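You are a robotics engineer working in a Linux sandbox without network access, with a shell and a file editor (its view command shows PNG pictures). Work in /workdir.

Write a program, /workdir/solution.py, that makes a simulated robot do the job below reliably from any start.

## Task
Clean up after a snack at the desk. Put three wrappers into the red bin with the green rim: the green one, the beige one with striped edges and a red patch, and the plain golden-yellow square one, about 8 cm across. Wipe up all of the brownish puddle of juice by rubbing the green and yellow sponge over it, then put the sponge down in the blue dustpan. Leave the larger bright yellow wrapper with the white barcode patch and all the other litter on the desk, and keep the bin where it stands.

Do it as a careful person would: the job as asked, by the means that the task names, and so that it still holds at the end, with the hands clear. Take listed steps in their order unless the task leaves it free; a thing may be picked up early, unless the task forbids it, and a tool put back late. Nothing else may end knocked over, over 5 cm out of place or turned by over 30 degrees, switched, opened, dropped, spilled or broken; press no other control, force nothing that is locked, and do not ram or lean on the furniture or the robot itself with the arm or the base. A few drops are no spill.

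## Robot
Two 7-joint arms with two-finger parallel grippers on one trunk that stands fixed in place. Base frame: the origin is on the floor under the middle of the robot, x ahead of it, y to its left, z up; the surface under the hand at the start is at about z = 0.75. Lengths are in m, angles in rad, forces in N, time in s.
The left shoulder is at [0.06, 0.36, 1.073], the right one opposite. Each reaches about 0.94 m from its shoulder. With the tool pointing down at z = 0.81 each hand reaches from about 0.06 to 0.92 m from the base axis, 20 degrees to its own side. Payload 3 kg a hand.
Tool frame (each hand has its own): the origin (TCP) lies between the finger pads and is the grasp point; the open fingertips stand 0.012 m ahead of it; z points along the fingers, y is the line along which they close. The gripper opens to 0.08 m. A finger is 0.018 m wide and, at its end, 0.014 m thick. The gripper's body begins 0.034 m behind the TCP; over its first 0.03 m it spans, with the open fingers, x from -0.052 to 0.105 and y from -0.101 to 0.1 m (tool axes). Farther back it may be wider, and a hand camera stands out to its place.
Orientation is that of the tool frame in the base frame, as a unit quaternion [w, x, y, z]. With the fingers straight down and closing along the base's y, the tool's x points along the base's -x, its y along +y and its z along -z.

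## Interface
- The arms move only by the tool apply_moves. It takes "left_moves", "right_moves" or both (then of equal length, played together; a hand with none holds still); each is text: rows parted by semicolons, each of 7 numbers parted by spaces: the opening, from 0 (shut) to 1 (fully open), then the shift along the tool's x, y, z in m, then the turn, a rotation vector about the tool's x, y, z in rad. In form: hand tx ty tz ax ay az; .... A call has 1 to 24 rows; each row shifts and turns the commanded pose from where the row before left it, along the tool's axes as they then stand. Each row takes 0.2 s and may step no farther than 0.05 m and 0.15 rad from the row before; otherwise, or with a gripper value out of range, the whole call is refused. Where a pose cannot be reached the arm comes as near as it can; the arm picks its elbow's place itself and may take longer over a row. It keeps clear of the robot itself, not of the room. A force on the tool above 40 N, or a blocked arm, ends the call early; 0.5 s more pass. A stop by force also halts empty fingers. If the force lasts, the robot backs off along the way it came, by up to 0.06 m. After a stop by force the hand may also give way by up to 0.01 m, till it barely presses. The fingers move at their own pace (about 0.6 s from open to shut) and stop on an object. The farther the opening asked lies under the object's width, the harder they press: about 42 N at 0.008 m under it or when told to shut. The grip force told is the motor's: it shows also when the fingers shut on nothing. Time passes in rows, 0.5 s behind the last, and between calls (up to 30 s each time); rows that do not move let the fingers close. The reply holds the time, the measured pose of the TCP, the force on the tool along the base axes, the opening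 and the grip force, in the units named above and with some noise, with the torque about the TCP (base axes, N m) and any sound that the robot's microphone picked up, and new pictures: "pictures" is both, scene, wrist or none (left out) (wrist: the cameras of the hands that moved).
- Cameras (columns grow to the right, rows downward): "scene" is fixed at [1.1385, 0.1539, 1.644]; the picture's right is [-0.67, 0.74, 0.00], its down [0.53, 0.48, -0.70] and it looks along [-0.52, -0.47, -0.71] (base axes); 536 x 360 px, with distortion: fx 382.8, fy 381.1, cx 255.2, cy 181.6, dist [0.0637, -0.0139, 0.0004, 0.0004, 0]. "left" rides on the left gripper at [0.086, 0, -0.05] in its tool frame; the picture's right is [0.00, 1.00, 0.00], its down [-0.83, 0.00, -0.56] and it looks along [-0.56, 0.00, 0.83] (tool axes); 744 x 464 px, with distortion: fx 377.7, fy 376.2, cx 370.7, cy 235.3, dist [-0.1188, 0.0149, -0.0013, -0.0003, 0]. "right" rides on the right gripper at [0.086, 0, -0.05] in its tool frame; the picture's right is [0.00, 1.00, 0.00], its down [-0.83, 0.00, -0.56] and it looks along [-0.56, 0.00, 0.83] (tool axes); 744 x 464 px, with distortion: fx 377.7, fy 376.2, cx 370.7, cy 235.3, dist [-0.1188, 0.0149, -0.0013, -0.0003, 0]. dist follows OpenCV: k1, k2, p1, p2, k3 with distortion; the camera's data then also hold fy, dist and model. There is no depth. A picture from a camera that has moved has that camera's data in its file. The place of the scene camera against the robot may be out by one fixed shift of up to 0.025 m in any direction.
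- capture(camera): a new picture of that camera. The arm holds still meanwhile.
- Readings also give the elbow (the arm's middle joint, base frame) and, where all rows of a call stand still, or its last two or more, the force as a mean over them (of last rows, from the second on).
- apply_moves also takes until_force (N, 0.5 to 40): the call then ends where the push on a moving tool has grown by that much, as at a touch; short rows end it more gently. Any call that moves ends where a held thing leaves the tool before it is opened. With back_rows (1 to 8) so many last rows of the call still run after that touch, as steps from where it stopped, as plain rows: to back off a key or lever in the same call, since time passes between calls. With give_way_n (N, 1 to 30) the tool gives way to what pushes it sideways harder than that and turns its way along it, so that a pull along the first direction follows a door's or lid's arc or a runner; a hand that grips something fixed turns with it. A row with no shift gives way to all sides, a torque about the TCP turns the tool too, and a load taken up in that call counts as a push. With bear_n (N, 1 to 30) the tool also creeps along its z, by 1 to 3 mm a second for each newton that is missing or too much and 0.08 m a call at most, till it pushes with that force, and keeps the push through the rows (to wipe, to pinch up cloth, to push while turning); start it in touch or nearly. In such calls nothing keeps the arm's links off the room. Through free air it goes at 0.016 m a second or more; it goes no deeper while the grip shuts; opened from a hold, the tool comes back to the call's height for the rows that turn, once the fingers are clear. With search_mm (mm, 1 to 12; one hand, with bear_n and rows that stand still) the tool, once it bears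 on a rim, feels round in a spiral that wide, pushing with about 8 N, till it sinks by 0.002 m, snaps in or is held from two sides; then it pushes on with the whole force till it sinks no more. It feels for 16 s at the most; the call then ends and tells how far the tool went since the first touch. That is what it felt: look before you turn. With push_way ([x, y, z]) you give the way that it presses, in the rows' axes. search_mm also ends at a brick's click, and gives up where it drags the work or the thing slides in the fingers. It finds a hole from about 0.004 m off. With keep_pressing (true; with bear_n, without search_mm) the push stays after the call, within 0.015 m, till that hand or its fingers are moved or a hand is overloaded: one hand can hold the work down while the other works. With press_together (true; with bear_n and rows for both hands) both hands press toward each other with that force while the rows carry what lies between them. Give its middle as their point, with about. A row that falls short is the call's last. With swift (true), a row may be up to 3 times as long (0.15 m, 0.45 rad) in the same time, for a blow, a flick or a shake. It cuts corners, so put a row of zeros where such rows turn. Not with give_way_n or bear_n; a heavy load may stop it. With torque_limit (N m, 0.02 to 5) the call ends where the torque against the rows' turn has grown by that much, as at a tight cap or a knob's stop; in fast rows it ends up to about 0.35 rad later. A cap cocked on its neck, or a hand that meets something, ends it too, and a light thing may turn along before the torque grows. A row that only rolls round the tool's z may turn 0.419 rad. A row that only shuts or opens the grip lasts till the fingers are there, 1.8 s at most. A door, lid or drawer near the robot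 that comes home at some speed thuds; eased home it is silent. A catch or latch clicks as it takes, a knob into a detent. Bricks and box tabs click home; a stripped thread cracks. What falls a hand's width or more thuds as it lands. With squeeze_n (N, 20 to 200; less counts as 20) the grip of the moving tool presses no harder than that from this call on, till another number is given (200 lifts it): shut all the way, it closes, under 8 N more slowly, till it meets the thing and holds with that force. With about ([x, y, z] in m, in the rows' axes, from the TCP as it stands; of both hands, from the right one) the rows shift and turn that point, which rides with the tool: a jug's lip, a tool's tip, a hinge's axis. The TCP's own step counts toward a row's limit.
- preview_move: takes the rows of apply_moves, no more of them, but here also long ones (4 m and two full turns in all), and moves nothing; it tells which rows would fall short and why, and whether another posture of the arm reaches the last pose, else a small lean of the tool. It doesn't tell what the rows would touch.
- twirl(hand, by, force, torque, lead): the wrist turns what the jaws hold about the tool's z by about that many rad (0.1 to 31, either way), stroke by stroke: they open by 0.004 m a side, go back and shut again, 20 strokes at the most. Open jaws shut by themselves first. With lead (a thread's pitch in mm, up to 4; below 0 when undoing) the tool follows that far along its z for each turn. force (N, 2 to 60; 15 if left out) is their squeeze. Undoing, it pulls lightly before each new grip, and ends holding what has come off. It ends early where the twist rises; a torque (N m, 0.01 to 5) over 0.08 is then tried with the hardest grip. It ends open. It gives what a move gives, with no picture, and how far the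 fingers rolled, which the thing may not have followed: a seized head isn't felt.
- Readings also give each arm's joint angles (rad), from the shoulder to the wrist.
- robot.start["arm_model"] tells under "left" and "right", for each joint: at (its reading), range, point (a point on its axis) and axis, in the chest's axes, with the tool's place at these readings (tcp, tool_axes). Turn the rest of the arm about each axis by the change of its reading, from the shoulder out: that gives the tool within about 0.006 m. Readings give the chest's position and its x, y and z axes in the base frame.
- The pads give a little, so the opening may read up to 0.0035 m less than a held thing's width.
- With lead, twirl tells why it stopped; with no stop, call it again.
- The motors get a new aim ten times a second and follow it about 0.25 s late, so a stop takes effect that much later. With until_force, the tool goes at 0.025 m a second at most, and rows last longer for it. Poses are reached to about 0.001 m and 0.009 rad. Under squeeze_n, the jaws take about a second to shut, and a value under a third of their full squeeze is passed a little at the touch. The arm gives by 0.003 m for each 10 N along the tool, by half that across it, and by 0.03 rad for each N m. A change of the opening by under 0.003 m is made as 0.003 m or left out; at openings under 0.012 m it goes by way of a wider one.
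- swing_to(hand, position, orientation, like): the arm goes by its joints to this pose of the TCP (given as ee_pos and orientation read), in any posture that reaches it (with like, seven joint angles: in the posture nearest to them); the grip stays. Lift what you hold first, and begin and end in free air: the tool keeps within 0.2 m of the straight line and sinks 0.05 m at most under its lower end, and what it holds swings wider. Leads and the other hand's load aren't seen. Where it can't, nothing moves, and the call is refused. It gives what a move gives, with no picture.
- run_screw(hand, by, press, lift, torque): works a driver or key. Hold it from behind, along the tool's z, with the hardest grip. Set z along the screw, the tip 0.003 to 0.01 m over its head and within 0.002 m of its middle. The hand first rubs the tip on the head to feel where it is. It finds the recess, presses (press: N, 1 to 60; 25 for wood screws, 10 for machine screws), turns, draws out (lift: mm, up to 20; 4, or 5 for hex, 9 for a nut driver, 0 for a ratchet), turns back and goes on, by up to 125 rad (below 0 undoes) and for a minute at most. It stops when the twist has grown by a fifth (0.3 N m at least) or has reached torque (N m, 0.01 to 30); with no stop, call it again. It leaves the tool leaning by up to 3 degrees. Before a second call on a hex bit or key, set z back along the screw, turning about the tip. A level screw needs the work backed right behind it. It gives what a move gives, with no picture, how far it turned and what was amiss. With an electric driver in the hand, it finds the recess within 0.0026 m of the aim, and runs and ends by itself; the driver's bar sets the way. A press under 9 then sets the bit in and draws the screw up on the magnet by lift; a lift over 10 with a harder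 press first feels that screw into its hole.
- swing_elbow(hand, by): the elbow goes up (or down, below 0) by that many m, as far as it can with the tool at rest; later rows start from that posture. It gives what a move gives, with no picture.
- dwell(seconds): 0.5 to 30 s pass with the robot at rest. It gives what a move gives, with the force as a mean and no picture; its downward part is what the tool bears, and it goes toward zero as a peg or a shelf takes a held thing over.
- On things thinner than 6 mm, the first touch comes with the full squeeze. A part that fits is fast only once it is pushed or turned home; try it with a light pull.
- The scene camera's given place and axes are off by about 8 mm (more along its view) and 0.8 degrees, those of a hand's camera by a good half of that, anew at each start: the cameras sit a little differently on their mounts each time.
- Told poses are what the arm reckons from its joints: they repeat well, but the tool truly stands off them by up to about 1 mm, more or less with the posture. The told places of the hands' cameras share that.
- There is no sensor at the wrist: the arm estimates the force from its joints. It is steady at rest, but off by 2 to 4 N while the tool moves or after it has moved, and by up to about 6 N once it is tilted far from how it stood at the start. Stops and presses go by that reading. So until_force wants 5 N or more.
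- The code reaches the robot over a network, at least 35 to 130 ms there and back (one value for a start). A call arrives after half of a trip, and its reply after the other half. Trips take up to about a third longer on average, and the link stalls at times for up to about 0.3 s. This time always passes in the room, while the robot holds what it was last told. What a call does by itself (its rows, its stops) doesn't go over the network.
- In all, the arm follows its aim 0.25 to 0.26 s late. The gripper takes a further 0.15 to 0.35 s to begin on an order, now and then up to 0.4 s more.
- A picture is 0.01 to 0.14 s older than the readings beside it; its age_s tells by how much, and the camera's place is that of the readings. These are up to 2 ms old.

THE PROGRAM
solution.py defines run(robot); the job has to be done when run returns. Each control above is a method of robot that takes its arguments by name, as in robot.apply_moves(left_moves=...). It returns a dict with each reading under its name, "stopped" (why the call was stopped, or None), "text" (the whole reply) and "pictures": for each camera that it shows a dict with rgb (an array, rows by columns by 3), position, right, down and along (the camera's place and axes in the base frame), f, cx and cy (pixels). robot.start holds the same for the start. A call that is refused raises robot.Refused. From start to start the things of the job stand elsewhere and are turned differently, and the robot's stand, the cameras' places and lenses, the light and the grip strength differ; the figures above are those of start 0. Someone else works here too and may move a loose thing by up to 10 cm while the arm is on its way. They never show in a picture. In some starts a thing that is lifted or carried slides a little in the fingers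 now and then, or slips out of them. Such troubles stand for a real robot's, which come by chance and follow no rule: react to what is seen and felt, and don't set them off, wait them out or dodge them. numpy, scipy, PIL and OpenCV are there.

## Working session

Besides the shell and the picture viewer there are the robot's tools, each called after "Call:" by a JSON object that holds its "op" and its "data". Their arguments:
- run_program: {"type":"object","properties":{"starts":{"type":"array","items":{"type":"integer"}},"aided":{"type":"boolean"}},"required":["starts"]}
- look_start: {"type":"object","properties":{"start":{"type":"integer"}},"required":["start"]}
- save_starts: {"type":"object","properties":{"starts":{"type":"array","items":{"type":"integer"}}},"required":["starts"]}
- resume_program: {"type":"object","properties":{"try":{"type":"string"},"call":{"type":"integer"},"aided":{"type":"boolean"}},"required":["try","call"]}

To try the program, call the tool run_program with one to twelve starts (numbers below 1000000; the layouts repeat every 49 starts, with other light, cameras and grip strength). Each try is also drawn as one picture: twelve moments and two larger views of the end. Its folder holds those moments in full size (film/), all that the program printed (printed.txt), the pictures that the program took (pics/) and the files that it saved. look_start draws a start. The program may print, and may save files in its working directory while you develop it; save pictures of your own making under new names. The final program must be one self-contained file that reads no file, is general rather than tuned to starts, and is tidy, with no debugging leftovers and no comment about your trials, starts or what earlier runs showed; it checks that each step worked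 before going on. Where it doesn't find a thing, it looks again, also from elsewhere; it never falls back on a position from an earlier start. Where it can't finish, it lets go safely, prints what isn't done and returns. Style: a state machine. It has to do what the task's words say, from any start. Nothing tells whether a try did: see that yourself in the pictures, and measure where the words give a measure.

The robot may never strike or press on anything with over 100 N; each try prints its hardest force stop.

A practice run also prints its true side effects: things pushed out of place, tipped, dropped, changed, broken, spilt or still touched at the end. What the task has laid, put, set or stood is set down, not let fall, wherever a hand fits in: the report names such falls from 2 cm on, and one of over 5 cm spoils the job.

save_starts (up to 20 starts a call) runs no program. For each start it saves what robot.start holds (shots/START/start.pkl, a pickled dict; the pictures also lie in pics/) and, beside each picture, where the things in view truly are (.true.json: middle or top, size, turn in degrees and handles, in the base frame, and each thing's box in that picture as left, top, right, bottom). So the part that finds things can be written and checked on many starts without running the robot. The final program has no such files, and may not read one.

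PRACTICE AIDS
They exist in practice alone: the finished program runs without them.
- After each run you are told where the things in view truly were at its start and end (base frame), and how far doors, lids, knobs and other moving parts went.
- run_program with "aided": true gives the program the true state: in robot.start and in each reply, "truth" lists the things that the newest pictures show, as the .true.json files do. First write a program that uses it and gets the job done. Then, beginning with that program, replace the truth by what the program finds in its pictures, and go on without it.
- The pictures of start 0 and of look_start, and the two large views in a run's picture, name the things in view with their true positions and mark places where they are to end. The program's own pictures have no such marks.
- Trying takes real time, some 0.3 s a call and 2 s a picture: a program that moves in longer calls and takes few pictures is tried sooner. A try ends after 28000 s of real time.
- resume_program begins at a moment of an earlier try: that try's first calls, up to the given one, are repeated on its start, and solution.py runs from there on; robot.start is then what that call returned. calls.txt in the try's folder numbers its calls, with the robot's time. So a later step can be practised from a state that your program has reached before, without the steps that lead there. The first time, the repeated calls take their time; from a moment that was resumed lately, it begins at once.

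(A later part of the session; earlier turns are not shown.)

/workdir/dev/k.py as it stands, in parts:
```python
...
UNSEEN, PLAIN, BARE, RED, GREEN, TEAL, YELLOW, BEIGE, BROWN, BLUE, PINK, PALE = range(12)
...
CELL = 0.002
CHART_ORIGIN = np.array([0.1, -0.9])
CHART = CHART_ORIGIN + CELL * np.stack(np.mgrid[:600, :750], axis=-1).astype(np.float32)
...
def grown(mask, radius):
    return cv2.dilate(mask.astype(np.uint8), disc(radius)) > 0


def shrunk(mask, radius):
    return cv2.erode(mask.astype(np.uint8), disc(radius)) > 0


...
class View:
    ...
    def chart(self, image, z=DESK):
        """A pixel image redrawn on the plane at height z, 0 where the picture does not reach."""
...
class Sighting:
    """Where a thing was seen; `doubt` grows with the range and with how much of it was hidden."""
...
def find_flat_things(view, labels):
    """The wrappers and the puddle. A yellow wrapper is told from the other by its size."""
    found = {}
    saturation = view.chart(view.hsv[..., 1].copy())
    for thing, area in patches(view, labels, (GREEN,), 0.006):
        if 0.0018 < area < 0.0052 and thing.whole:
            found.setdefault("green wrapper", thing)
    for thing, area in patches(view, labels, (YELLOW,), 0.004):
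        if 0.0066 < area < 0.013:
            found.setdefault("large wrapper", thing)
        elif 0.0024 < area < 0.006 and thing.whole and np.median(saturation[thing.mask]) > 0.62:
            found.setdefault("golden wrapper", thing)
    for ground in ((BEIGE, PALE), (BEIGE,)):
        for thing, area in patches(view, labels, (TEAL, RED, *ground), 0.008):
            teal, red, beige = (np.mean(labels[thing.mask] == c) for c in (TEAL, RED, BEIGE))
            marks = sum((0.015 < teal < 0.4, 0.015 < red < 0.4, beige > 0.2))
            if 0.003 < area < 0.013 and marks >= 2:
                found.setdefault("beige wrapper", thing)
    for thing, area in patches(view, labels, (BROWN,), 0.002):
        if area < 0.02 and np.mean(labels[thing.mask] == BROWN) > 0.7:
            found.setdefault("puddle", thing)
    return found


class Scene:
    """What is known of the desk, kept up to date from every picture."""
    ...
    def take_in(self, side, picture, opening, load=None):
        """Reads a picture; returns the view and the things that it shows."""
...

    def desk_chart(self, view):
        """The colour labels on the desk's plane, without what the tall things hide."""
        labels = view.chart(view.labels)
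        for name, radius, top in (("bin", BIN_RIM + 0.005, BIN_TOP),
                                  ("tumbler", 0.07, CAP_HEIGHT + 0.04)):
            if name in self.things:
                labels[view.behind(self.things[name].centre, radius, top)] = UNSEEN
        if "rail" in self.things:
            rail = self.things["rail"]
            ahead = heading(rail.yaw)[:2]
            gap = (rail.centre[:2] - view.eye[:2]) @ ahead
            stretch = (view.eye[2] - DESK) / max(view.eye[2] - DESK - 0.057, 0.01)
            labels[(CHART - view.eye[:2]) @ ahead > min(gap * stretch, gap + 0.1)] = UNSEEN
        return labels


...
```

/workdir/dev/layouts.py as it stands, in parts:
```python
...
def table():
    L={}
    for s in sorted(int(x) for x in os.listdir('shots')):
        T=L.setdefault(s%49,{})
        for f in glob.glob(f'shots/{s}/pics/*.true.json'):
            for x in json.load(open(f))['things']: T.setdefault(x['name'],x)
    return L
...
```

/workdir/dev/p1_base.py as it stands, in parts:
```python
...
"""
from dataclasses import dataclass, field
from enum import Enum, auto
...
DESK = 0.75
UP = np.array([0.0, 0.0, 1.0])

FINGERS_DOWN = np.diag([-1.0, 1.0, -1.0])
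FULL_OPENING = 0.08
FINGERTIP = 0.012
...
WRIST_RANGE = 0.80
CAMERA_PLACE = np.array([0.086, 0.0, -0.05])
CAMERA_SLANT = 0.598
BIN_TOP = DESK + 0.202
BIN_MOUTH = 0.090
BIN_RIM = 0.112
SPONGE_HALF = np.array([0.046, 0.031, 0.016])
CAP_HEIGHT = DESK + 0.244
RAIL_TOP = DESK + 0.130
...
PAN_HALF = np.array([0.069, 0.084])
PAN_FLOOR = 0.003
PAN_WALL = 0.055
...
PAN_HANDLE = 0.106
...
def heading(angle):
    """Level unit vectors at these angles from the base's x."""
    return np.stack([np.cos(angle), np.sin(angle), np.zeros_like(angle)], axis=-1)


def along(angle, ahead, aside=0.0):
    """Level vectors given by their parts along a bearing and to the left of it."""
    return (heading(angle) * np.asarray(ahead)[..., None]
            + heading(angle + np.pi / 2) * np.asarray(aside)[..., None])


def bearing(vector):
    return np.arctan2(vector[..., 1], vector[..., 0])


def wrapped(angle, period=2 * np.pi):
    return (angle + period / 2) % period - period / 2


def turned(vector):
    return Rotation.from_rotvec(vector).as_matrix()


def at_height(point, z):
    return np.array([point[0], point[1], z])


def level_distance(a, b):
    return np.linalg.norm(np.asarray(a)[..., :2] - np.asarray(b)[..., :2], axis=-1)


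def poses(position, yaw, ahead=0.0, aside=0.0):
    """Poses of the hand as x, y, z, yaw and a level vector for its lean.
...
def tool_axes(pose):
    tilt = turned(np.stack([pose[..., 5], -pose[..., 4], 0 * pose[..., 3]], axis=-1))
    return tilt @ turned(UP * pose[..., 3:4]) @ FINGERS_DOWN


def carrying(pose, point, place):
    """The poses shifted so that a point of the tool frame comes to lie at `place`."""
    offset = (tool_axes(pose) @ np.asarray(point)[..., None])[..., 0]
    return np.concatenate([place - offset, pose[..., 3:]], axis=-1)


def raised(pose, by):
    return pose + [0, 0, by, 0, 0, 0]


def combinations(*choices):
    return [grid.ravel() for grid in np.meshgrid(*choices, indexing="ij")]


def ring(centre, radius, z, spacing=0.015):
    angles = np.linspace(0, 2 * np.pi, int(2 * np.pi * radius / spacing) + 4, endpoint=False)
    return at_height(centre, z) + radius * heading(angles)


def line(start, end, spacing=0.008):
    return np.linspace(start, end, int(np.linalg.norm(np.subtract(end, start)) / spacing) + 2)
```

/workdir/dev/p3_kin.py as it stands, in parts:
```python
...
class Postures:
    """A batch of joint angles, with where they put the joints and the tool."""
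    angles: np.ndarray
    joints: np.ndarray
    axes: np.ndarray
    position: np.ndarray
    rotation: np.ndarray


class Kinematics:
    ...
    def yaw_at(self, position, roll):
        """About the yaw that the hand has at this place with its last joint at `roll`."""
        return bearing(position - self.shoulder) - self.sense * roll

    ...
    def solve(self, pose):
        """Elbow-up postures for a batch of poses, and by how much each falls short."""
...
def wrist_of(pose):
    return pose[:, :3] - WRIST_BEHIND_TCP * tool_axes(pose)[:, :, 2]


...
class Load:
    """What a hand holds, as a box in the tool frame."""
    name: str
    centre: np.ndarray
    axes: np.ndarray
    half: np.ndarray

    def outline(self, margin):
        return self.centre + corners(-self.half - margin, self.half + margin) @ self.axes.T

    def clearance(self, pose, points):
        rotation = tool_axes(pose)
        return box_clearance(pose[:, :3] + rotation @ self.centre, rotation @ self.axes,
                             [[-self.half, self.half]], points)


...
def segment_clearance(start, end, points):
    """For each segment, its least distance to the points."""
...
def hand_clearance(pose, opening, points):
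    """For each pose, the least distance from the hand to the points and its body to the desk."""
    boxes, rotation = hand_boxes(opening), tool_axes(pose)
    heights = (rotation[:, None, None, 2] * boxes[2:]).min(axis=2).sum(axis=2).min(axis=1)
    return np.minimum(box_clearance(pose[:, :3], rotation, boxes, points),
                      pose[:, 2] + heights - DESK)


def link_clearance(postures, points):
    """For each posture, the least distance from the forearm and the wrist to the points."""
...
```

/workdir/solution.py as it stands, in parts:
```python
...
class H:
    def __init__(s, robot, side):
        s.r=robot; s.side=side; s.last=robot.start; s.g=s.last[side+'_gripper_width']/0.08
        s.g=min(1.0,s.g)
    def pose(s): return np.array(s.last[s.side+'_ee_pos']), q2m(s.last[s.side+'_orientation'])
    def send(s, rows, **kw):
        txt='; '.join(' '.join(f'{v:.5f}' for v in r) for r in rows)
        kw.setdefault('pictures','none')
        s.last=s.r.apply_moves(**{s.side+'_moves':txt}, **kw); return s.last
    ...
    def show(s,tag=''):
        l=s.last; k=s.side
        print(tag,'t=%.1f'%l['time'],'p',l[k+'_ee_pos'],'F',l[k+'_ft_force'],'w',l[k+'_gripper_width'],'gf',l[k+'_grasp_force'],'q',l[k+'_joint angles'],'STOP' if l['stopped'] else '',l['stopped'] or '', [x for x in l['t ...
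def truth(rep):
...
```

```bash
cd /workdir; cat > dev/p4_plan.py <<'E'
# ----------------------------------------------------------------------------------- planning

UNFIT = 100.0
LEAST_CLEARANCE = 0.003
SPONGE_GRIP_DEPTH = 0.006


class Trouble(Exception):
    """A step did not work out."""


@dataclass
class Plan:
    pose: np.ndarray
    cost: float
    values: dict


def placed(points, thing):
    """Points of a thing's own frame in the base frame; heights stay as they are."""
    return points @ turned(UP * thing.yaw).T + at_height(thing.centre, 0.0)


def chain(*points):
    return np.vstack([line(a, b) for a, b in zip(points, points[1:])])


def surface_points(name, thing):
    """Points on the outside of a thing that the arms have to keep off."""
    if name == "bin":
        wall = [(0.073 + 0.13 * h, DESK + h) for h in np.arange(0.02, 0.17, 0.024)]
        rim = [(BIN_RIM, BIN_TOP - 0.026), (BIN_RIM - 0.002, BIN_TOP - 0.007),
               (BIN_RIM - 0.012, BIN_TOP), (BIN_MOUTH, BIN_TOP - 0.007)]
        return np.vstack([ring(thing.centre, radius, z) for radius, z in wall + rim])
    if name == "tumbler":
        wall = [(0.06, z) for z in np.arange(DESK + 0.04, CAP_HEIGHT + 0.01, 0.028)]
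        return np.vstack([ring(thing.centre, radius, z, 0.02)
                          for radius, z in wall + [(0.035, CAP_HEIGHT + 0.04)]])
    if name == "rail":
        profile = [(0, -0.07), (0, -0.035), *np.linspace((0, 0), (0.12, 0.22), 7)]
        return placed(np.vstack([line((x, -0.6, RAIL_TOP + z), (x, 0.6, RAIL_TOP + z), 0.02)
                                 for x, z in profile]), thing)
    if name == "dustpan":
        (x, y), walls = PAN_HALF, []
        for top in (DESK + PAN_WALL, DESK + PAN_WALL / 2):
            walls.append(chain((-x, -y, DESK), (x - 0.028, -y, top), (x, -y, top), (x, y, top),
                               (x - 0.028, y, top), (-x, y, DESK)))
        top = DESK + PAN_WALL - 0.003
        handle = [line((x, side, top), (x + PAN_HANDLE, side, top)) for side in (-0.008, 0.008)]
        return placed(np.vstack(walls + handle), thing)
    if name == "sponge":
        x, y, top = thing.half * [1, 1, 2] + DESK * UP
        return placed(chain((x, y, top), (-x, y, top), (-x, -y, top), (x, -y, top), (x, y, top)),
                      thing)
    if name == "large wrapper":
        edge = CHART[thing.mask & ~shrunk(thing.mask, CELL)][::4]
        return np.column_stack([edge, np.full(len(edge), DESK + 0.012)])
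    return np.zeros((0, 3))


def obstacles(scene, but=None):
    return np.vstack([np.zeros((0, 3))] + [surface_points(name, thing)
                                           for name, thing in scene.things.items() if name != but])


def crowding(clearance, margin):
    """The cost of coming nearer to something than the margin."""
    return 3 * np.maximum(1 - clearance / margin, 0) ** 2


def unfit(excess):
    """A prohibitive cost wherever a bound is exceeded, sloping back towards that bound."""
    return np.where(excess > 0, UNFIT * (1 + 10 * excess), 0)


def covers(mask, places):
    cells = np.round((places[..., :2] - CHART_ORIGIN) / CELL).astype(int)
    cells = np.clip(cells, 0, np.array(mask.shape) - 1)
    return mask[cells[..., 0], cells[..., 1]]


def strain(arm, postures, shortfall):
    """The cost of joints near their limits and of poses out of reach."""
    slack = np.minimum(postures.angles - arm.kinematics.low, arm.kinematics.high - postures.angles)
    return 0.2 * crowding(slack, 0.3).sum(axis=1) + unfit(shortfall - 0.0015)


def best_pose(arm, place, describe, points, margin, opening, **ranges):
    """Searches the hand's yaw and the named ranges for the cheapest pose that is clear and in reach.

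    `describe(yaw, **values)` gives the poses and what they cost for the purpose at hand.
    """
    low, high = np.array([(arm.kinematics.low[6], arm.kinematics.high[6]), *ranges.values()]).T
    tried = RANDOM.uniform(low, high, (1500, len(low)))
    tried[::2, 1:] = (tried[::2, 1:] + (low + high)[1:]) / 3
    for spread in (0.12, 0.07, 0.04, 0.02, 0.0):
        values = dict(zip(ranges, tried[:, 1:].T))
        pose, cost = describe(arm.kinematics.yaw_at(place, tried[:, 0]), **values)
        postures, shortfall = arm.kinematics.solve(pose)
        clearance = np.minimum(hand_clearance(pose, opening, points),
                               link_clearance(postures, points))
        cost = (cost + crowding(clearance, margin) + unfit(LEAST_CLEARANCE - clearance)
                + strain(arm, postures, shortfall) + 0.05 * np.abs(pose[:, 3] - arm.pose[3]))
        elite = np.argsort(cost)[:20]
        steps = RANDOM.normal(0, spread, (300, len(low))) * (high - low) * np.r_[0.4, [1] * len(ranges)]
        tried = np.clip(np.vstack([tried[elite], np.tile(tried[elite], (15, 1)) + steps]), low, high)
    best = elite[0]
    return Plan(pose[best], cost[best], {name: value[best] for name, value in values.items()})


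def spans(start, end):
    """How far apart two poses are, with turns counted by how far they swing the hand's body."""
    return np.linalg.norm((end - start) * [1, 1, 1, 0.11, 0.2, 0.2], axis=-1)


def route(arm, goal, points, margin=0.03):
    """The poses to pass on the way to the goal: straight there, or by one point aside or above."""
    start = arm.pose

    def body_clearance(pose):
        clearance = hand_clearance(pose, arm.opening, points)
        if arm.load is not None:
            clearance = np.minimum(clearance, arm.load.clearance(pose, points) + arm.load.give)
        return clearance

    def judge(vias, samples, with_links):
        share = np.linspace(0, 1, samples)[:, None]
        legs = [a[..., None, :] + share * (b - a)[..., None, :] for a, b in ((start, vias), (vias, goal))]
        pose = np.concatenate(legs, axis=1).reshape(-1, 6)
        clearance, extra = body_clearance(pose), unfit(
            np.linalg.norm(wrist_of(pose) - arm.kinematics.shoulder, axis=1) - WRIST_RANGE - 0.01)
        if with_links:
            postures, shortfall = arm.kinematics.solve(pose)
            clearance = np.minimum(clearance, link_clearance(postures, points))
            extra = unfit(shortfall - max(0.003, shortfall[0] + 0.001))
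        clearance = clearance.reshape(len(vias), 2, samples)
        lengths = np.stack([spans(start, vias), spans(vias, goal)], axis=1)
        least = min(LEAST_CLEARANCE, clearance[0, 0, 0] - 0.001, clearance[0, -1, -1] - 0.001)
        tightest = clearance.min(axis=(1, 2))
        return ((lengths * (1 + 3 * crowding(clearance, margin).mean(axis=2))).sum(axis=1)
                + 0.2 * crowding(tightest, margin) + unfit(least - tightest)
                + extra.reshape(len(vias), -1).max(axis=1)), clearance

    middle = (start + goal)[None] / 2
    cost, clearance = judge(middle, 24, True)
    if cost[0] < UNFIT and clearance.min() >= min(margin, *clearance[0, [0, -1], [0, -1]]) - 0.002:
        return [goal]
    share, turn, x, y, rise = combinations([0, 0.5, 1], [0, 1], *[[-0.12, -0.05, 0, 0.05, 0.12]] * 2,
                                           [0.0, 0.06, 0.16, 0.28])
    vias = start + np.column_stack([share] * 3 + [np.where(share == 0.5, turn, share)] * 3) * (goal - start)
    vias[:, :2] += np.column_stack([x, y])
    vias[:, 2] = np.where(rise > 0, max(start[2], goal[2]) + rise - 0.06, vias[:, 2])
    vias = np.unique(vias[vias[:, 2] < max(1.2, start[2], goal[2]) + 0.001], axis=0)
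    cost, _ = judge(vias, 7, False)
    if arm.load is not None:
        cost += 3 * np.maximum(vias[:, 2] - max(start[2], goal[2]), 0)
    for batch in np.split(np.argsort(cost), [25, 75, 150])[:3]:
        exact, _ = judge(vias[batch], 24, True)
        if len(batch) and exact.min() < UNFIT:
            return [vias[batch[exact.argmin()]], goal]
    raise Trouble("no clear way for the arm")


def plan_look(arm, scene, target, reach, slant=CAMERA_SLANT, tilt=0.0, swerve=0.0):
    """A pose that shows the target `slant` off the fingers' line, `tilt` off the vertical."""
    points = obstacles(scene)
    tall = points[(points[:, 2] > target[2] + 0.07)]

    def describe(yaw, ahead, aside, further):
        pose = poses(target, yaw, ahead, aside)
        sight = np.array([-np.sin(slant), 0, np.cos(slant)])
        pose = carrying(pose, CAMERA_PLACE + sight * (reach * further)[:, None], target)
        eye = pose[:, :3] + tool_axes(pose) @ CAMERA_PLACE
        off = np.arccos(np.clip((eye[:, 2] - target[2]) / (reach * further), -1, 1))
        facing = yaw - bearing(target - arm.kinematics.shoulder) - swerve
        return pose, (2 * (off - tilt) ** 2 + aside ** 2 + 0.5 * facing ** 2 + 4 * (further - 1) ** 2
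                      + crowding(segment_clearance(eye, target + 0 * eye, tall), 0.06))

    return best_pose(arm, target, describe, points, 0.05, arm.opening,
                     ahead=(-0.5, 0.6), aside=(-0.4, 0.4), further=(0.8, 1.3))


def plan_hover(arm, scene, pose):
    """A pose a little over this one, for a last look."""
    def describe(yaw, x, y, z):
        hover = pose + np.column_stack([x, y, z, np.zeros((len(x), 3))])
        return hover, (x ** 2 + y ** 2 + (z - 0.11) ** 2) / 0.06 ** 2

    return best_pose(arm, pose[:3], describe, obstacles(scene), 0.03, FULL_OPENING,
                     x=(-0.07, 0.07), y=(-0.07, 0.07), z=(0.08, 0.14))


def plan_pinch(arm, scene, wrapper):
    """Both fingertips on the desk, on either side of the wrapper or on top of it."""
    inner = shrunk(wrapper.mask, 0.012)
    footing = scene.bare | grown(wrapper.mask, 0.016)

    def describe(yaw, lean, ahead, aside):
        spot = at_height(wrapper.centre, DESK + 0.002) + along(yaw, ahead, aside)
        tips = spot + along(yaw, 0.0, np.array([[-0.06], [-0.045], [0.045], [0.06]]))
        pose = carrying(poses(spot, yaw, lean), [0, 0, FINGERTIP], spot)
        return pose, ((lean / 0.35) ** 2 + (ahead / 0.022) ** 2 + (aside / 0.014) ** 2
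                      + 0.4 * (~covers(footing, tips)).sum(axis=0) + 5 * ~covers(inner, spot))

    return best_pose(arm, wrapper.centre, describe, obstacles(scene), 0.025, FULL_OPENING,
                     lean=(-0.52, 0.52), ahead=(-0.04, 0.04), aside=(-0.03, 0.03))


def plan_drop(arm, scene, held_at):
    """The fingers in the bin's mouth, as low as the hand's body allows."""
    mouth = scene.things["bin"].centre

    def describe(yaw, ahead, aside, x, y, z):
        place = mouth + np.column_stack([x, y, z])
        pose = carrying(poses(mouth, yaw, ahead, aside), held_at, place)
        return pose, ((ahead ** 2 + aside ** 2) / 0.6 ** 2 + (x ** 2 + y ** 2) / 0.018 ** 2
                      + 25 * (pose[:, 2] - mouth[2] + 0.02))

    return best_pose(arm, mouth, describe, obstacles(scene), 0.018, FULL_OPENING,
                     ahead=(-0.9, 0.9), aside=(-0.4, 0.4), x=(-0.03, 0.03), y=(-0.03, 0.03),
                     z=(-0.04, 0.04))


@dataclass
class SpongeGrip:
    """The hand leans by `lean` over the level sponge, whose middle is `offset` ahead of the TCP."""
    half: np.ndarray
    lean: float
    offset: float

    def pose(self, place, yaw, tilt=0.0, roll=0.0):
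        """The hand's pose when the sponge rests on the level of `place`, its middle over it."""
        height = (2 * self.half[2] - SPONGE_GRIP_DEPTH + self.half[0] * np.abs(tilt)
                  - self.offset * tilt + self.half[1] * np.abs(roll) + 0 * yaw)
        return poses(place - along(yaw, self.offset) + UP * height[..., None], yaw,
                     self.lean + tilt, roll)

    def awkwardness(self):
        return (self.lean / 0.4) ** 2 + (self.offset / 0.022) ** 2

    def load(self):
        axes = tool_axes(poses(UP, 0.0, self.lean)).T
        centre = axes @ [self.offset, 0, SPONGE_GRIP_DEPTH - self.half[2]]
        return Load("sponge", centre, axes, self.half, give=0.0)


GRIP_RANGES = {"lean": (-0.48, 0.48), "offset": (-0.026, 0.026)}


def plan_sponge_grip(arm, scene, sponge, wanted):
    """The fingers across the sponge's width, as near to the wanted grip as there is room for."""
    def describe(yaw, lean, offset, roll):
        skew = wrapped(yaw - sponge.yaw, np.pi)
        grip = SpongeGrip(sponge.half, lean, offset)
        pose = grip.pose(at_height(sponge.centre, DESK), yaw - skew)
        pose = poses(pose[:, :3], yaw, lean, roll)
        differences = [SpongeGrip(sponge.half, lean - sign * wanted.lean,
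                                  offset - sign * wanted.offset).awkwardness() for sign in (-1, 1)]
        return pose, (np.minimum(*differences) + (skew / 0.2) ** 2 + (roll / 0.15) ** 2
                      + unfit(np.abs(skew) - 0.36))

    return best_pose(arm, sponge.centre, describe, obstacles(scene, but="sponge"), 0.022,
                     FULL_OPENING, roll=(-0.25, 0.25), **GRIP_RANGES)


def pan_overhang(pan, centre, yaw, half):
    """How far a box with this middle and yaw reaches past the dustpan's walls or its lip."""
    inside = np.abs((centre - pan.centre) @ turned(UP * pan.yaw))[..., :2]
    cosine, sine = np.abs(np.cos(yaw - pan.yaw)), np.abs(np.sin(yaw - pan.yaw))
    extent = np.stack([half[0] * cosine + half[1] * sine, half[0] * sine + half[1] * cosine], -1)
    return (inside + extent - PAN_HALF).max(axis=-1)


def plan_stow(arm, scene, half, grip=None):
    """The sponge on the dustpan's floor, in the given grip or else in the one that suits best."""
    pan = scene.things["dustpan"]

    def describe(yaw, x, y, tilt, roll, **free_grip):
        held = grip or SpongeGrip(half, **free_grip)
        place = placed(np.column_stack([x, y, 0 * x + DESK + PAN_FLOOR]), pan)
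        overhang = pan_overhang(pan, place, yaw, half)
        return held.pose(place, yaw, tilt, roll), (
            held.awkwardness() + (x ** 2 + y ** 2) / 0.035 ** 2 + (tilt / 0.15) ** 2
            + (roll / 0.12) ** 2 + crowding(-overhang, 0.016) + unfit(overhang + 0.002))

    return best_pose(arm, pan.centre, describe, obstacles(scene, but="sponge"), 0.012,
                     2 * half[1] + 0.012, x=(-0.036, 0.036), y=(-0.05, 0.05), tilt=(-0.25, 0.25),
                     roll=(-0.15, 0.15), **({} if grip else GRIP_RANGES))


def wiping_radii(stain, yaw, half):
    """The radii of the oval on which the sponge's middle has to go to cover all of a stain."""
    cells = CHART[stain.mask][::5] - stain.centre[:2].astype(np.float32)
    extent = np.stack([np.abs(heading(yaw + turn)[..., :2] @ cells.T).max(axis=-1)
                       for turn in (0, np.pi / 2)], axis=-1)
    return np.maximum(extent + 0.022 - half[:2], 0.018)


def plan_wipe(arm, scene, stain, grip):
    """The sponge on the middle of the stain, turned so that its rounds keep off other things."""
    points = obstacles(scene, but="sponge")
    middle = at_height(stain.centre, DESK)

    def describe(yaw):
        radii = wiping_radii(stain, yaw, grip.half)
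        swept = np.min([grip.load().clearance(
            grip.pose(middle + along(yaw, *(radii * heading(angle)[:2]).T), yaw), points)
            for angle in np.arange(8) * np.pi / 4], axis=0)
        return grip.pose(middle, yaw), crowding(swept, 0.04) + 20 * radii.max(axis=1)

    return best_pose(arm, middle, describe, points, 0.05, arm.opening)


def plan_set_aside(arm, scene, taker, grip):
    """The load on bare desk, where the arm that is to take it next reaches well."""
    room = ndimage.distance_transform_edt(scene.bare_now()) * CELL
    points = obstacles(scene, but=arm.load.name)
    here, shoulder = arm.pose[:3], taker.kinematics.shoulder

    def describe(yaw, x, y):
        spot = at_height(here, DESK) + np.column_stack([x, y, 0 * x])
        pose = grip.pose(spot, yaw) if grip else poses(spot + 0.025 * UP, yaw)
        askew = wrapped(yaw - bearing(spot - shoulder), np.pi)
        return pose, (2 * np.hypot(x, y) + crowding(covers(room, spot), 0.07) + askew ** 2
                      + unfit(0.02 - covers(room, spot))
                      + (np.maximum(level_distance(spot, shoulder) - 0.6, 0) / 0.1) ** 2)

    return best_pose(arm, here, describe, points, 0.05, FULL_OPENING, x=(-0.45, 0.45), y=(-0.45, 0.45))


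E
python3 - <<'E'
s=open('/workdir/dev/p3_kin.py').read()
s=s.replace('''    """What a hand holds, as a box in the tool frame."""''','''    """What a hand holds, as a box in the tool frame that may be dented by `give`."""''').replace("    half: np.ndarray\n\n    def outline","    half: np.ndarray\n    give: float\n\n    def outline")
open('/workdir/dev/p3_kin.py','w').write(s)
s=open('/workdir/dev/p1_base.py').read()
s=s.replace("UP = np.array([0.0, 0.0, 1.0])\n","UP = np.array([0.0, 0.0, 1.0])\nRANDOM = np.random.default_rng(0)\n").replace("from dataclasses import","from collections import Counter\nfrom dataclasses import")
open('/workdir/dev/p1_base.py','w').write(s)
s=open('/workdir/dev/p2_see.py').read()
s=s.replace('''    def desk_chart(self, view):''','''    def bare_now(self):
        """The part of the desk that was seen bare and that nothing has come to lie on since."""
        masks = [thing.mask for thing in self.things.values() if thing.mask is not None]
        return self.bare & ~np.any(masks, axis=0)

    def desk_chart(self, view):''')
open('/workdir/dev/p2_see.py','w').write(s)
E
cat > dev/p5_arm.py <<'E'
# ------------------------------------------------------------------------------------- motion

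MOST_ROWS = 24
TOUCH_FORCE = 5.0


class Arm:
    """One arm with its hand: where it is, what it holds, and its moves."""

    def __init__(self, robot, side):
        self.robot, self.side, self.reading = robot, side, robot.start
        self.kinematics = Kinematics(robot.start, side)
        self.opening = FULL_OPENING
        self.load = None
        shoulder = self.kinematics.shoulder
        self.rest = poses([shoulder[0] + 0.32, 1.2 * shoulder[1], DESK + 0.45], 0.0)

    def read(self, name):
        return np.array(self.reading[f"{self.side}_{name}"], float)

    @property
    def rotation(self):
        return Rotation.from_quat(np.roll(self.read("orientation"), -1)).as_matrix()

    @property
    def pose(self):
        position, fingers = self.read("ee_pos"), self.rotation[:, 2]
        lean = fingers[:2] / np.sinc(np.arccos(min(-fingers[2], 1.0)) / np.pi)
        upright = tool_axes(np.r_[position, 0.0, lean])
        about = self.kinematics.yaw_at(position, self.read("joint angles")[6])
        yaw = about + wrapped(np.arctan2(-upright[:, 0] @ self.rotation[:, 1],
                                         upright[:, 1] @ self.rotation[:, 1]) - about)
        return np.r_[position, yaw, lean]

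    def holds(self):
        """Whether something keeps the fingers from closing as far as they were told."""
        if self.opening > 0:
            return self.read("grasp_force") > 1.5
        return self.read("gripper_width") > 0.0003

    def play(self, path, **options):
        """Runs one row for each pose of the path; returns why it was stopped, if it was."""
        position, rotation, rows = self.read("ee_pos"), self.rotation, []
        for pose, axes in zip(path, tool_axes(np.asarray(path))):
            row = [self.opening / FULL_OPENING, *rotation.T @ (pose[:3] - position),
                   *Rotation.from_matrix(rotation.T @ axes).as_rotvec()]
            rows.append(" ".join(f"{value:.5f}" for value in row))
            position, rotation = pose[:3], axes
        moves = {f"{self.side}_moves": "; ".join(rows)}
        self.reading = self.robot.apply_moves(**moves, pictures="none", **options)
        return self.reading["stopped"]

    def steps_to(self, goal, step):
        change = goal - self.pose
        count = max(np.linalg.norm(change[:3]) / step,
                    (abs(change[3]) + np.linalg.norm(change[4:])) / 0.13)
        return np.linspace(self.pose, goal, int(count) + 2)[1:]

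    def move(self, goal, step=0.035):
        """Goes straight to a pose, and makes sure that it has arrived with its load."""
        stops = 0
        while stops < 3:
            path = self.steps_to(goal, step)
            stopped = self.play(path[:MOST_ROWS])
            if self.load is not None and not self.holds():
                raise Trouble(f"the {self.load.name} slipped out")
            if spans(self.pose, goal) < 0.006:
                return
            if stopped and "left the tool" not in stopped:
                raise Trouble(f"the arm was stopped: {stopped}")
            stops += len(path) <= MOST_ROWS or spans(self.pose, path[MOST_ROWS - 1]) > 0.02
        raise Trouble("the arm fell short")

    def travel(self, goal, points):
        for pose in route(self, goal, points):
            tight = hand_clearance(np.linspace(self.pose, pose, 20), self.opening, points).min()
            self.move(pose, 0.02 if tight < 0.025 else 0.035)

    def touch_down(self, expected):
        """Sinks till the hand feels resistance; returns how far over the expected pose that is."""
        for _ in range(3):
            stopped = self.play(self.steps_to(raised(expected, -0.012), 0.004)[:MOST_ROWS],
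                                until_force=TOUCH_FORCE)
            if not stopped or self.pose[2] < expected[2] + 0.008:
                break
        return self.pose[2] - expected[2]

    def set_fingers(self, opening, **options):
        self.opening = opening
        for _ in range(2):
            if not self.play([self.pose] * 6, **options):
                break

    def let_go(self, opening=FULL_OPENING):
        self.load = None
        self.set_fingers(opening)

    def picture(self):
        return self.robot.capture(camera=self.side)["pictures"][self.side]


E
cat > dev/p6_job.py <<'E'
# ---------------------------------------------------------------------------------------- job

WRAPPERS = {"green wrapper": (GREEN,), "beige wrapper": (BEIGE, TEAL, PALE),
            "golden wrapper": (YELLOW, BROWN)}
JOBS = {**{name: f"the {name} is not in the bin" for name in WRAPPERS},
        "puddle": "the puddle is not wiped up", "sponge": "the sponge is not in the dustpan"}
SEARCH_PLACES = np.array([[0.45, -0.15, DESK], [0.75, 0.00, DESK], [0.75, -0.55, DESK],
                          [0.70, 0.25, DESK], [0.40, -0.50, DESK], [0.35, 0.15, DESK]])
MOST_SETBACKS = 6
WIPING_FORCE = 6.0


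class State(Enum):
    SURVEY = auto()
    CHOOSE = auto()
    PINCH_WRAPPER = auto()
    DISCARD_WRAPPER = auto()
    CHECK_BIN = auto()
    TAKE_SPONGE = auto()
    WIPE = auto()
    STOW_SPONGE = auto()
    CHECK_DUSTPAN = auto()
    SET_ASIDE = auto()
    RECOVER = auto()
    FINISH = auto()
    DONE = auto()


class Cleanup:
    """The state machine. Each state is the method of its name, which returns the next state."""

    def __init__(self, robot):
        self.robot = robot
        self.arms = [Arm(robot, "right"), Arm(robot, "left")]
        self.arm = self.arms[1]
        self.scene = Scene()
        self.job, self.done, self.setbacks = None, set(), Counter()
        self.last_places = {}
        self.grip = self.taker = None

    def run(self):
        state = State.SURVEY
        while state is not State.DONE:
            try:
                state = getattr(self, state.name.lower())()
            except (Trouble, self.robot.Refused) as trouble:
                print(f"{state.name}: {trouble}")
                self.setbacks[self.job] += 1
                hopeless = state is State.FINISH or self.setbacks[self.job] > 2 * MOST_SETBACKS
                state = State.DONE if hopeless else State.RECOVER
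        for job, complaint in JOBS.items():
            if job not in self.done:
                print(f"Not done: {complaint}.")

    # Looking and moving.

    def obstacles(self):
        return obstacles(self.scene, but=self.arm.load and self.arm.load.name)

    def use(self, arm):
        """Only one arm is out over the desk at a time."""
        if arm is not self.arm:
            self.arm.travel(self.arm.rest, self.obstacles())
            self.arm = arm

    def go(self, plan, above=0.0):
        if plan.cost >= UNFIT:
            raise Trouble("no pose that is clear and in reach")
        self.arm.travel(raised(plan.pose, above), self.obstacles())

    def best_arm(self, planner, preferred):
        """The preferred arm with its plan, unless the other arm's plan is much better."""
        plan = planner(preferred)
        if plan.cost > 3:
            other = self.other(preferred)
            alternative = planner(other)
            if alternative.cost + 3 < plan.cost:
                return other, alternative
        return preferred, plan

    def other(self, arm):
        return self.arms[arm is self.arms[0]]

    def nearer_arm(self, place):
        return min(self.arms, key=lambda arm: level_distance(place, arm.kinematics.shoulder))

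    def look(self):
        arm = self.arm
        return self.scene.take_in(arm.side, arm.picture(), float(arm.read("gripper_width")), arm.load)

    def look_at(self, place, reach, **how):
        if self.arm.load is None and level_distance(place, self.arm.kinematics.shoulder) > 0.95:
            self.use(self.nearer_arm(place))
        self.go(plan_look(self.arm, self.scene, place, reach, **how))
        return self.look()

    def forget(self, name, place=None):
        thing = self.scene.things.pop(name, None)
        if place is not None or thing is not None:
            self.last_places[name] = at_height(thing.centre if place is None else place, DESK)

    def find(self, name):
        """The thing as last seen. If it is not known, looks where it was, then everywhere."""
        swerve = 0.5 * (self.setbacks[self.job] % 3 - 1) * bool(self.setbacks[self.job])
        views = [(place, 0.45, swerve) for place in SEARCH_PLACES]
        if name in self.last_places:
            views[:0] = [(self.last_places[name], 0.36, side) for side in (swerve, swerve + 0.8)]
        for place, reach, side in views:
            if name in self.scene.things:
                break
            self.look_at(place, reach, swerve=side)
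        if name not in self.scene.things:
            raise Trouble(f"the {name} is nowhere to be seen")
        return self.scene.things[name]

    def inspect(self, name, reach):
        """A fresh, close sighting of a thing."""
        for _ in range(3):
            place = self.find(name).centre
            self.forget(name)
            _, seen = self.look_at(place, reach)
            if name in seen and seen[name].whole:
                break
        return self.find(name)

    def approach(self, name, planner, preferred):
        """Hovers over a thing till a last look shows it where it was thought to be."""
        for _ in range(4):
            thing = self.find(name)
            arm, plan = self.best_arm(lambda arm: planner(arm, thing), preferred)
            if plan.cost >= UNFIT:
                self.forget(name)
                raise Trouble(f"the {name} is out of reach")
            self.use(arm)
            self.go(plan_hover(arm, self.scene, plan.pose))
            self.forget(name)
            _, seen = self.look()
            if name in seen and level_distance(seen[name].centre, thing.centre) < 0.03:
                plan = planner(arm, seen[name])
                self.go(plan, above=0.03)
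                return seen[name], plan
        raise Trouble(f"the {name} does not stay in sight")

    def lift(self, load):
        if not self.arm.holds():
            raise Trouble(f"the fingers missed the {load.name}")
        self.arm.load = load
        self.forget(load.name)
        self.arm.move(raised(self.arm.pose, 0.04), step=0.015)

    def put_down(self, plan, opening):
        """Lowers the load till it rests, lets go and leaves it."""
        self.go(plan, above=0.012)
        if self.arm.touch_down(plan.pose) > 0.015:
            raise Trouble(f"the {self.arm.load.name} met something on its way down")
        self.forget(self.arm.load.name, self.arm.pose)
        self.arm.let_go(opening)
        self.arm.move(raised(self.arm.pose, 0.045), step=0.015)
        self.arm.set_fingers(FULL_OPENING)

    # The states.

    def survey(self):
        for arm in self.arms:
            self.scene.take_in(arm.side, self.robot.start["pictures"][arm.side], FULL_OPENING)
        self.use(self.arms[0])
        mouth = self.find("bin").centre
        self.look_at(mouth + 0.15 * heading(0.3), 0.5, tilt=0.7)
        self.find("dustpan")
        return State.CHOOSE

    def choose(self):
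        waiting = [job for job in JOBS
                   if job not in self.done and self.setbacks[job] < MOST_SETBACKS]
        if not waiting:
            return State.FINISH
        self.job = waiting[0]
        if self.job in WRAPPERS:
            return State.PINCH_WRAPPER
        if self.arm.load is None:
            return State.TAKE_SPONGE
        return State.WIPE if self.job == "puddle" else State.STOW_SPONGE

    def pinch_wrapper(self):
        self.taker = self.nearer_arm(self.find("bin").centre)
        wrapper, plan = self.approach(
            self.job, lambda arm, thing: plan_pinch(arm, self.scene, thing), self.taker)
        if self.arm.touch_down(plan.pose) > 0.012:
            raise Trouble("the fingers met something on their way down")
        self.arm.set_fingers(0.0, bear_n=4, squeeze_n=20)
        if self.arm.read("gripper_width") > 0.012:
            raise Trouble("the fingers shut on something thick")
        middle = self.arm.rotation.T @ (wrapper.centre - self.arm.pose[:3])
        self.lift(Load(self.job, 0.7 * middle + [0, 0, 0.012], np.eye(3),
                       np.array([0.05, 0.04, 0.03]), give=0.01))
        return State.DISCARD_WRAPPER

    def discard_wrapper(self):
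        plan = plan_drop(self.arm, self.scene, self.arm.load.centre)
        if plan.cost >= UNFIT:
            self.taker = self.other(self.arm)
            return State.SET_ASIDE
        self.go(plan, above=0.08)
        self.arm.move(plan.pose, step=0.015)
        self.last_places[self.job] = at_height(plan.pose, DESK)
        self.arm.let_go()
        self.arm.move(raised(plan.pose, 0.06), step=0.02)
        return State.CHECK_BIN

    def check_bin(self):
        view, seen = self.look_at(at_height(self.find("bin").centre, DESK + 0.12), 0.36)
        inside = level_distance(CHART, self.find("bin").centre) < BIN_MOUTH - 0.012
        contents = view.chart(view.labels, BIN_TOP)[inside]
        self.debug = np.bincount(contents, minlength=12)
        if self.job not in seen:
            self.done.add(self.job)
        return State.CHOOSE

    def take_sponge(self):
        if self.job == "puddle":
            self.inspect("puddle", 0.33)
        pan = self.inspect("dustpan", 0.38)
        half = self.find("sponge").half
        self.taker, stow = self.best_arm(lambda arm: plan_stow(arm, self.scene, half),
                                         self.nearer_arm(pan.centre))
        wanted = SpongeGrip(half, stow.values["lean"], stow.values["offset"])
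        sponge, plan = self.approach(
            "sponge", lambda arm, thing: plan_sponge_grip(arm, self.scene, thing, wanted), self.taker)
        self.arm.play(self.arm.steps_to(plan.pose, 0.004), until_force=TOUCH_FORCE)
        if spans(self.arm.pose, plan.pose) > 0.005:
            raise Trouble("the fingers met something on their way down")
        self.arm.set_fingers(1.42 * sponge.half[1], squeeze_n=200)
        self.grip = SpongeGrip(sponge.half, plan.values["lean"], plan.values["offset"])
        self.lift(self.grip.load())
        return State.CHOOSE

    def wipe(self):
        stain = self.find("puddle")
        plan = plan_wipe(self.arm, self.scene, stain, self.grip)
        self.go(plan, above=0.02)
        if self.arm.touch_down(plan.pose) > 0.012:
            raise Trouble("the sponge met something on its way down")
        yaw, angles = plan.pose[3], np.linspace(0, 4 * np.pi, MOST_ROWS + 1)[1:]
        radii = wiping_radii(stain, yaw, self.grip.half)
        for way in (1, -1, 1, -1):
            path = np.tile(plan.pose, (MOST_ROWS, 1))
            path[:, :3] += along(yaw, radii[0] * np.cos(angles), way * radii[1] * np.sin(angles))
            path[:, 2] = self.arm.pose[2]
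            self.arm.play(path, bear_n=WIPING_FORCE)
            if not self.arm.holds():
                raise Trouble("the sponge slipped out")
        self.arm.move(raised(self.arm.pose, 0.03), step=0.015)
        view, _ = self.look_at(stain.centre, 0.17, slant=0.2)
        self.done.add("puddle")
        self.forget("puddle")
        return State.CHOOSE

    def stow_sponge(self):
        plan = plan_stow(self.arm, self.scene, self.grip.half, self.grip)
        if plan.cost >= UNFIT or self.arm is not self.taker:
            return State.SET_ASIDE
        self.go(plan, above=0.07)
        self.put_down(plan, 2 * self.grip.half[1] + 0.012)
        return State.CHECK_DUSTPAN

    def check_dustpan(self):
        sponge = self.inspect("sponge", 0.34)
        pan = self.find("dustpan")
        if pan_overhang(pan, sponge.centre, sponge.yaw, sponge.half) > 0.012:
            raise Trouble("the sponge is not within the dustpan")
        self.done.add("sponge")
        return State.CHOOSE

    def set_aside(self):
        self.setbacks[self.job] += 1
        grip = self.grip if self.arm.load.name == "sponge" else None
        plan = plan_set_aside(self.arm, self.scene, self.taker, grip)
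        self.go(plan, above=0.03)
        self.put_down(plan, FULL_OPENING)
        return State.CHOOSE

    def recover(self):
        arm = self.arm
        if arm.load is not None and arm.holds():
            if self.setbacks[self.job] <= MOST_SETBACKS + 1:
                arm.move(raised(arm.pose, 0.02), step=0.01)
                return State.SET_ASIDE
        if arm.load is not None:
            self.forget(arm.load.name, arm.pose)
        arm.let_go()
        if arm.pose[2] < DESK + 0.06:
            arm.move(raised(arm.pose, 0.04), step=0.015)
        return State.CHOOSE

    def finish(self):
        self.arm.travel(self.arm.rest, self.obstacles())
        return State.DONE


def run(robot):
    Cleanup(robot).run()
E
cat > dev/build.sh <<'E'
#!/bin/bash
cd /workdir
cat dev/p1_base.py dev/p2_see.py dev/p3_kin.py dev/p4_plan.py dev/p5_arm.py dev/p6_job.py > dev/k.py
if [ "$1" = dev ]; then cat dev/k.py dev/p9_dev.py > solution.py; elif [ "$1" = final ]; then cp dev/k.py solution.py; fi
python3 -m py_compile dev/k.py
E
chmod +x dev/build.sh; sed -i "s#^os.system.*#os.system('dev/build.sh')#" dev/evalsee.py
cat > dev/offline.py <<'E'
import sys,os,time,pickle; sys.path.insert(0,'dev'); os.system('dev/build.sh')
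from k import *; import layouts
L=layouts.table()
class R: start=pickle.load(open('shots/0/start.pkl','rb'))
class FakeArm(Arm):
    pose=None
def rect(c,yaw,h):
    d=(CHART-np.array(c[:2]))@turned(UP*yaw)[:2,:2]; return (np.abs(d)<h).all(-1)
def wafer(k):
    import cam
    sc=Scene(); sc.take_in('right',cam.load(f'shots/{k}/pics/000_right.png'),0.08)
    if k==6: return np.array([0.67,-0.093])
    c=sc.things['large wrapper'].centre if 'large wrapper' in sc.things else np.array([0.42,-0.393])
    return np.array([min((0.42,0.47,0.52),key=lambda v:abs(v-c[0])),min((-0.393,-0.443),key=lambda v:abs(v-c[1]))])
if not os.path.exists('dev/wafer.pkl'): pickle.dump({k:wafer(k) for k in range(49)},open('dev/wafer.pkl','wb'))
W=pickle.load(open('dev/wafer.pkl','rb'))
def scene_of(k):
    T=L[k]; sc=Scene(); w=W[k]; t=sc.things
    t['bin']=Sighting(at_height(T['red bin']['centre'],BIN_TOP),0)
    t['tumbler']=Sighting(at_height(w+[0.508,0.309],CAP_HEIGHT),0)
    t['rail']=Sighting(at_height(w+[0.487,0],RAIL_TOP),0)
    y=np.radians(T['desk dustpan']['yaw']); t['dustpan']=Sighting(at_height(T['desk dustpan']['centre'],DESK)-0.05*heading(y),0,yaw=y)
    co=np.array(T['sponge']['corners']); d=max([co[1]-co[0],co[2]-co[1]],key=lambda v:np.linalg.norm(v[:2]))
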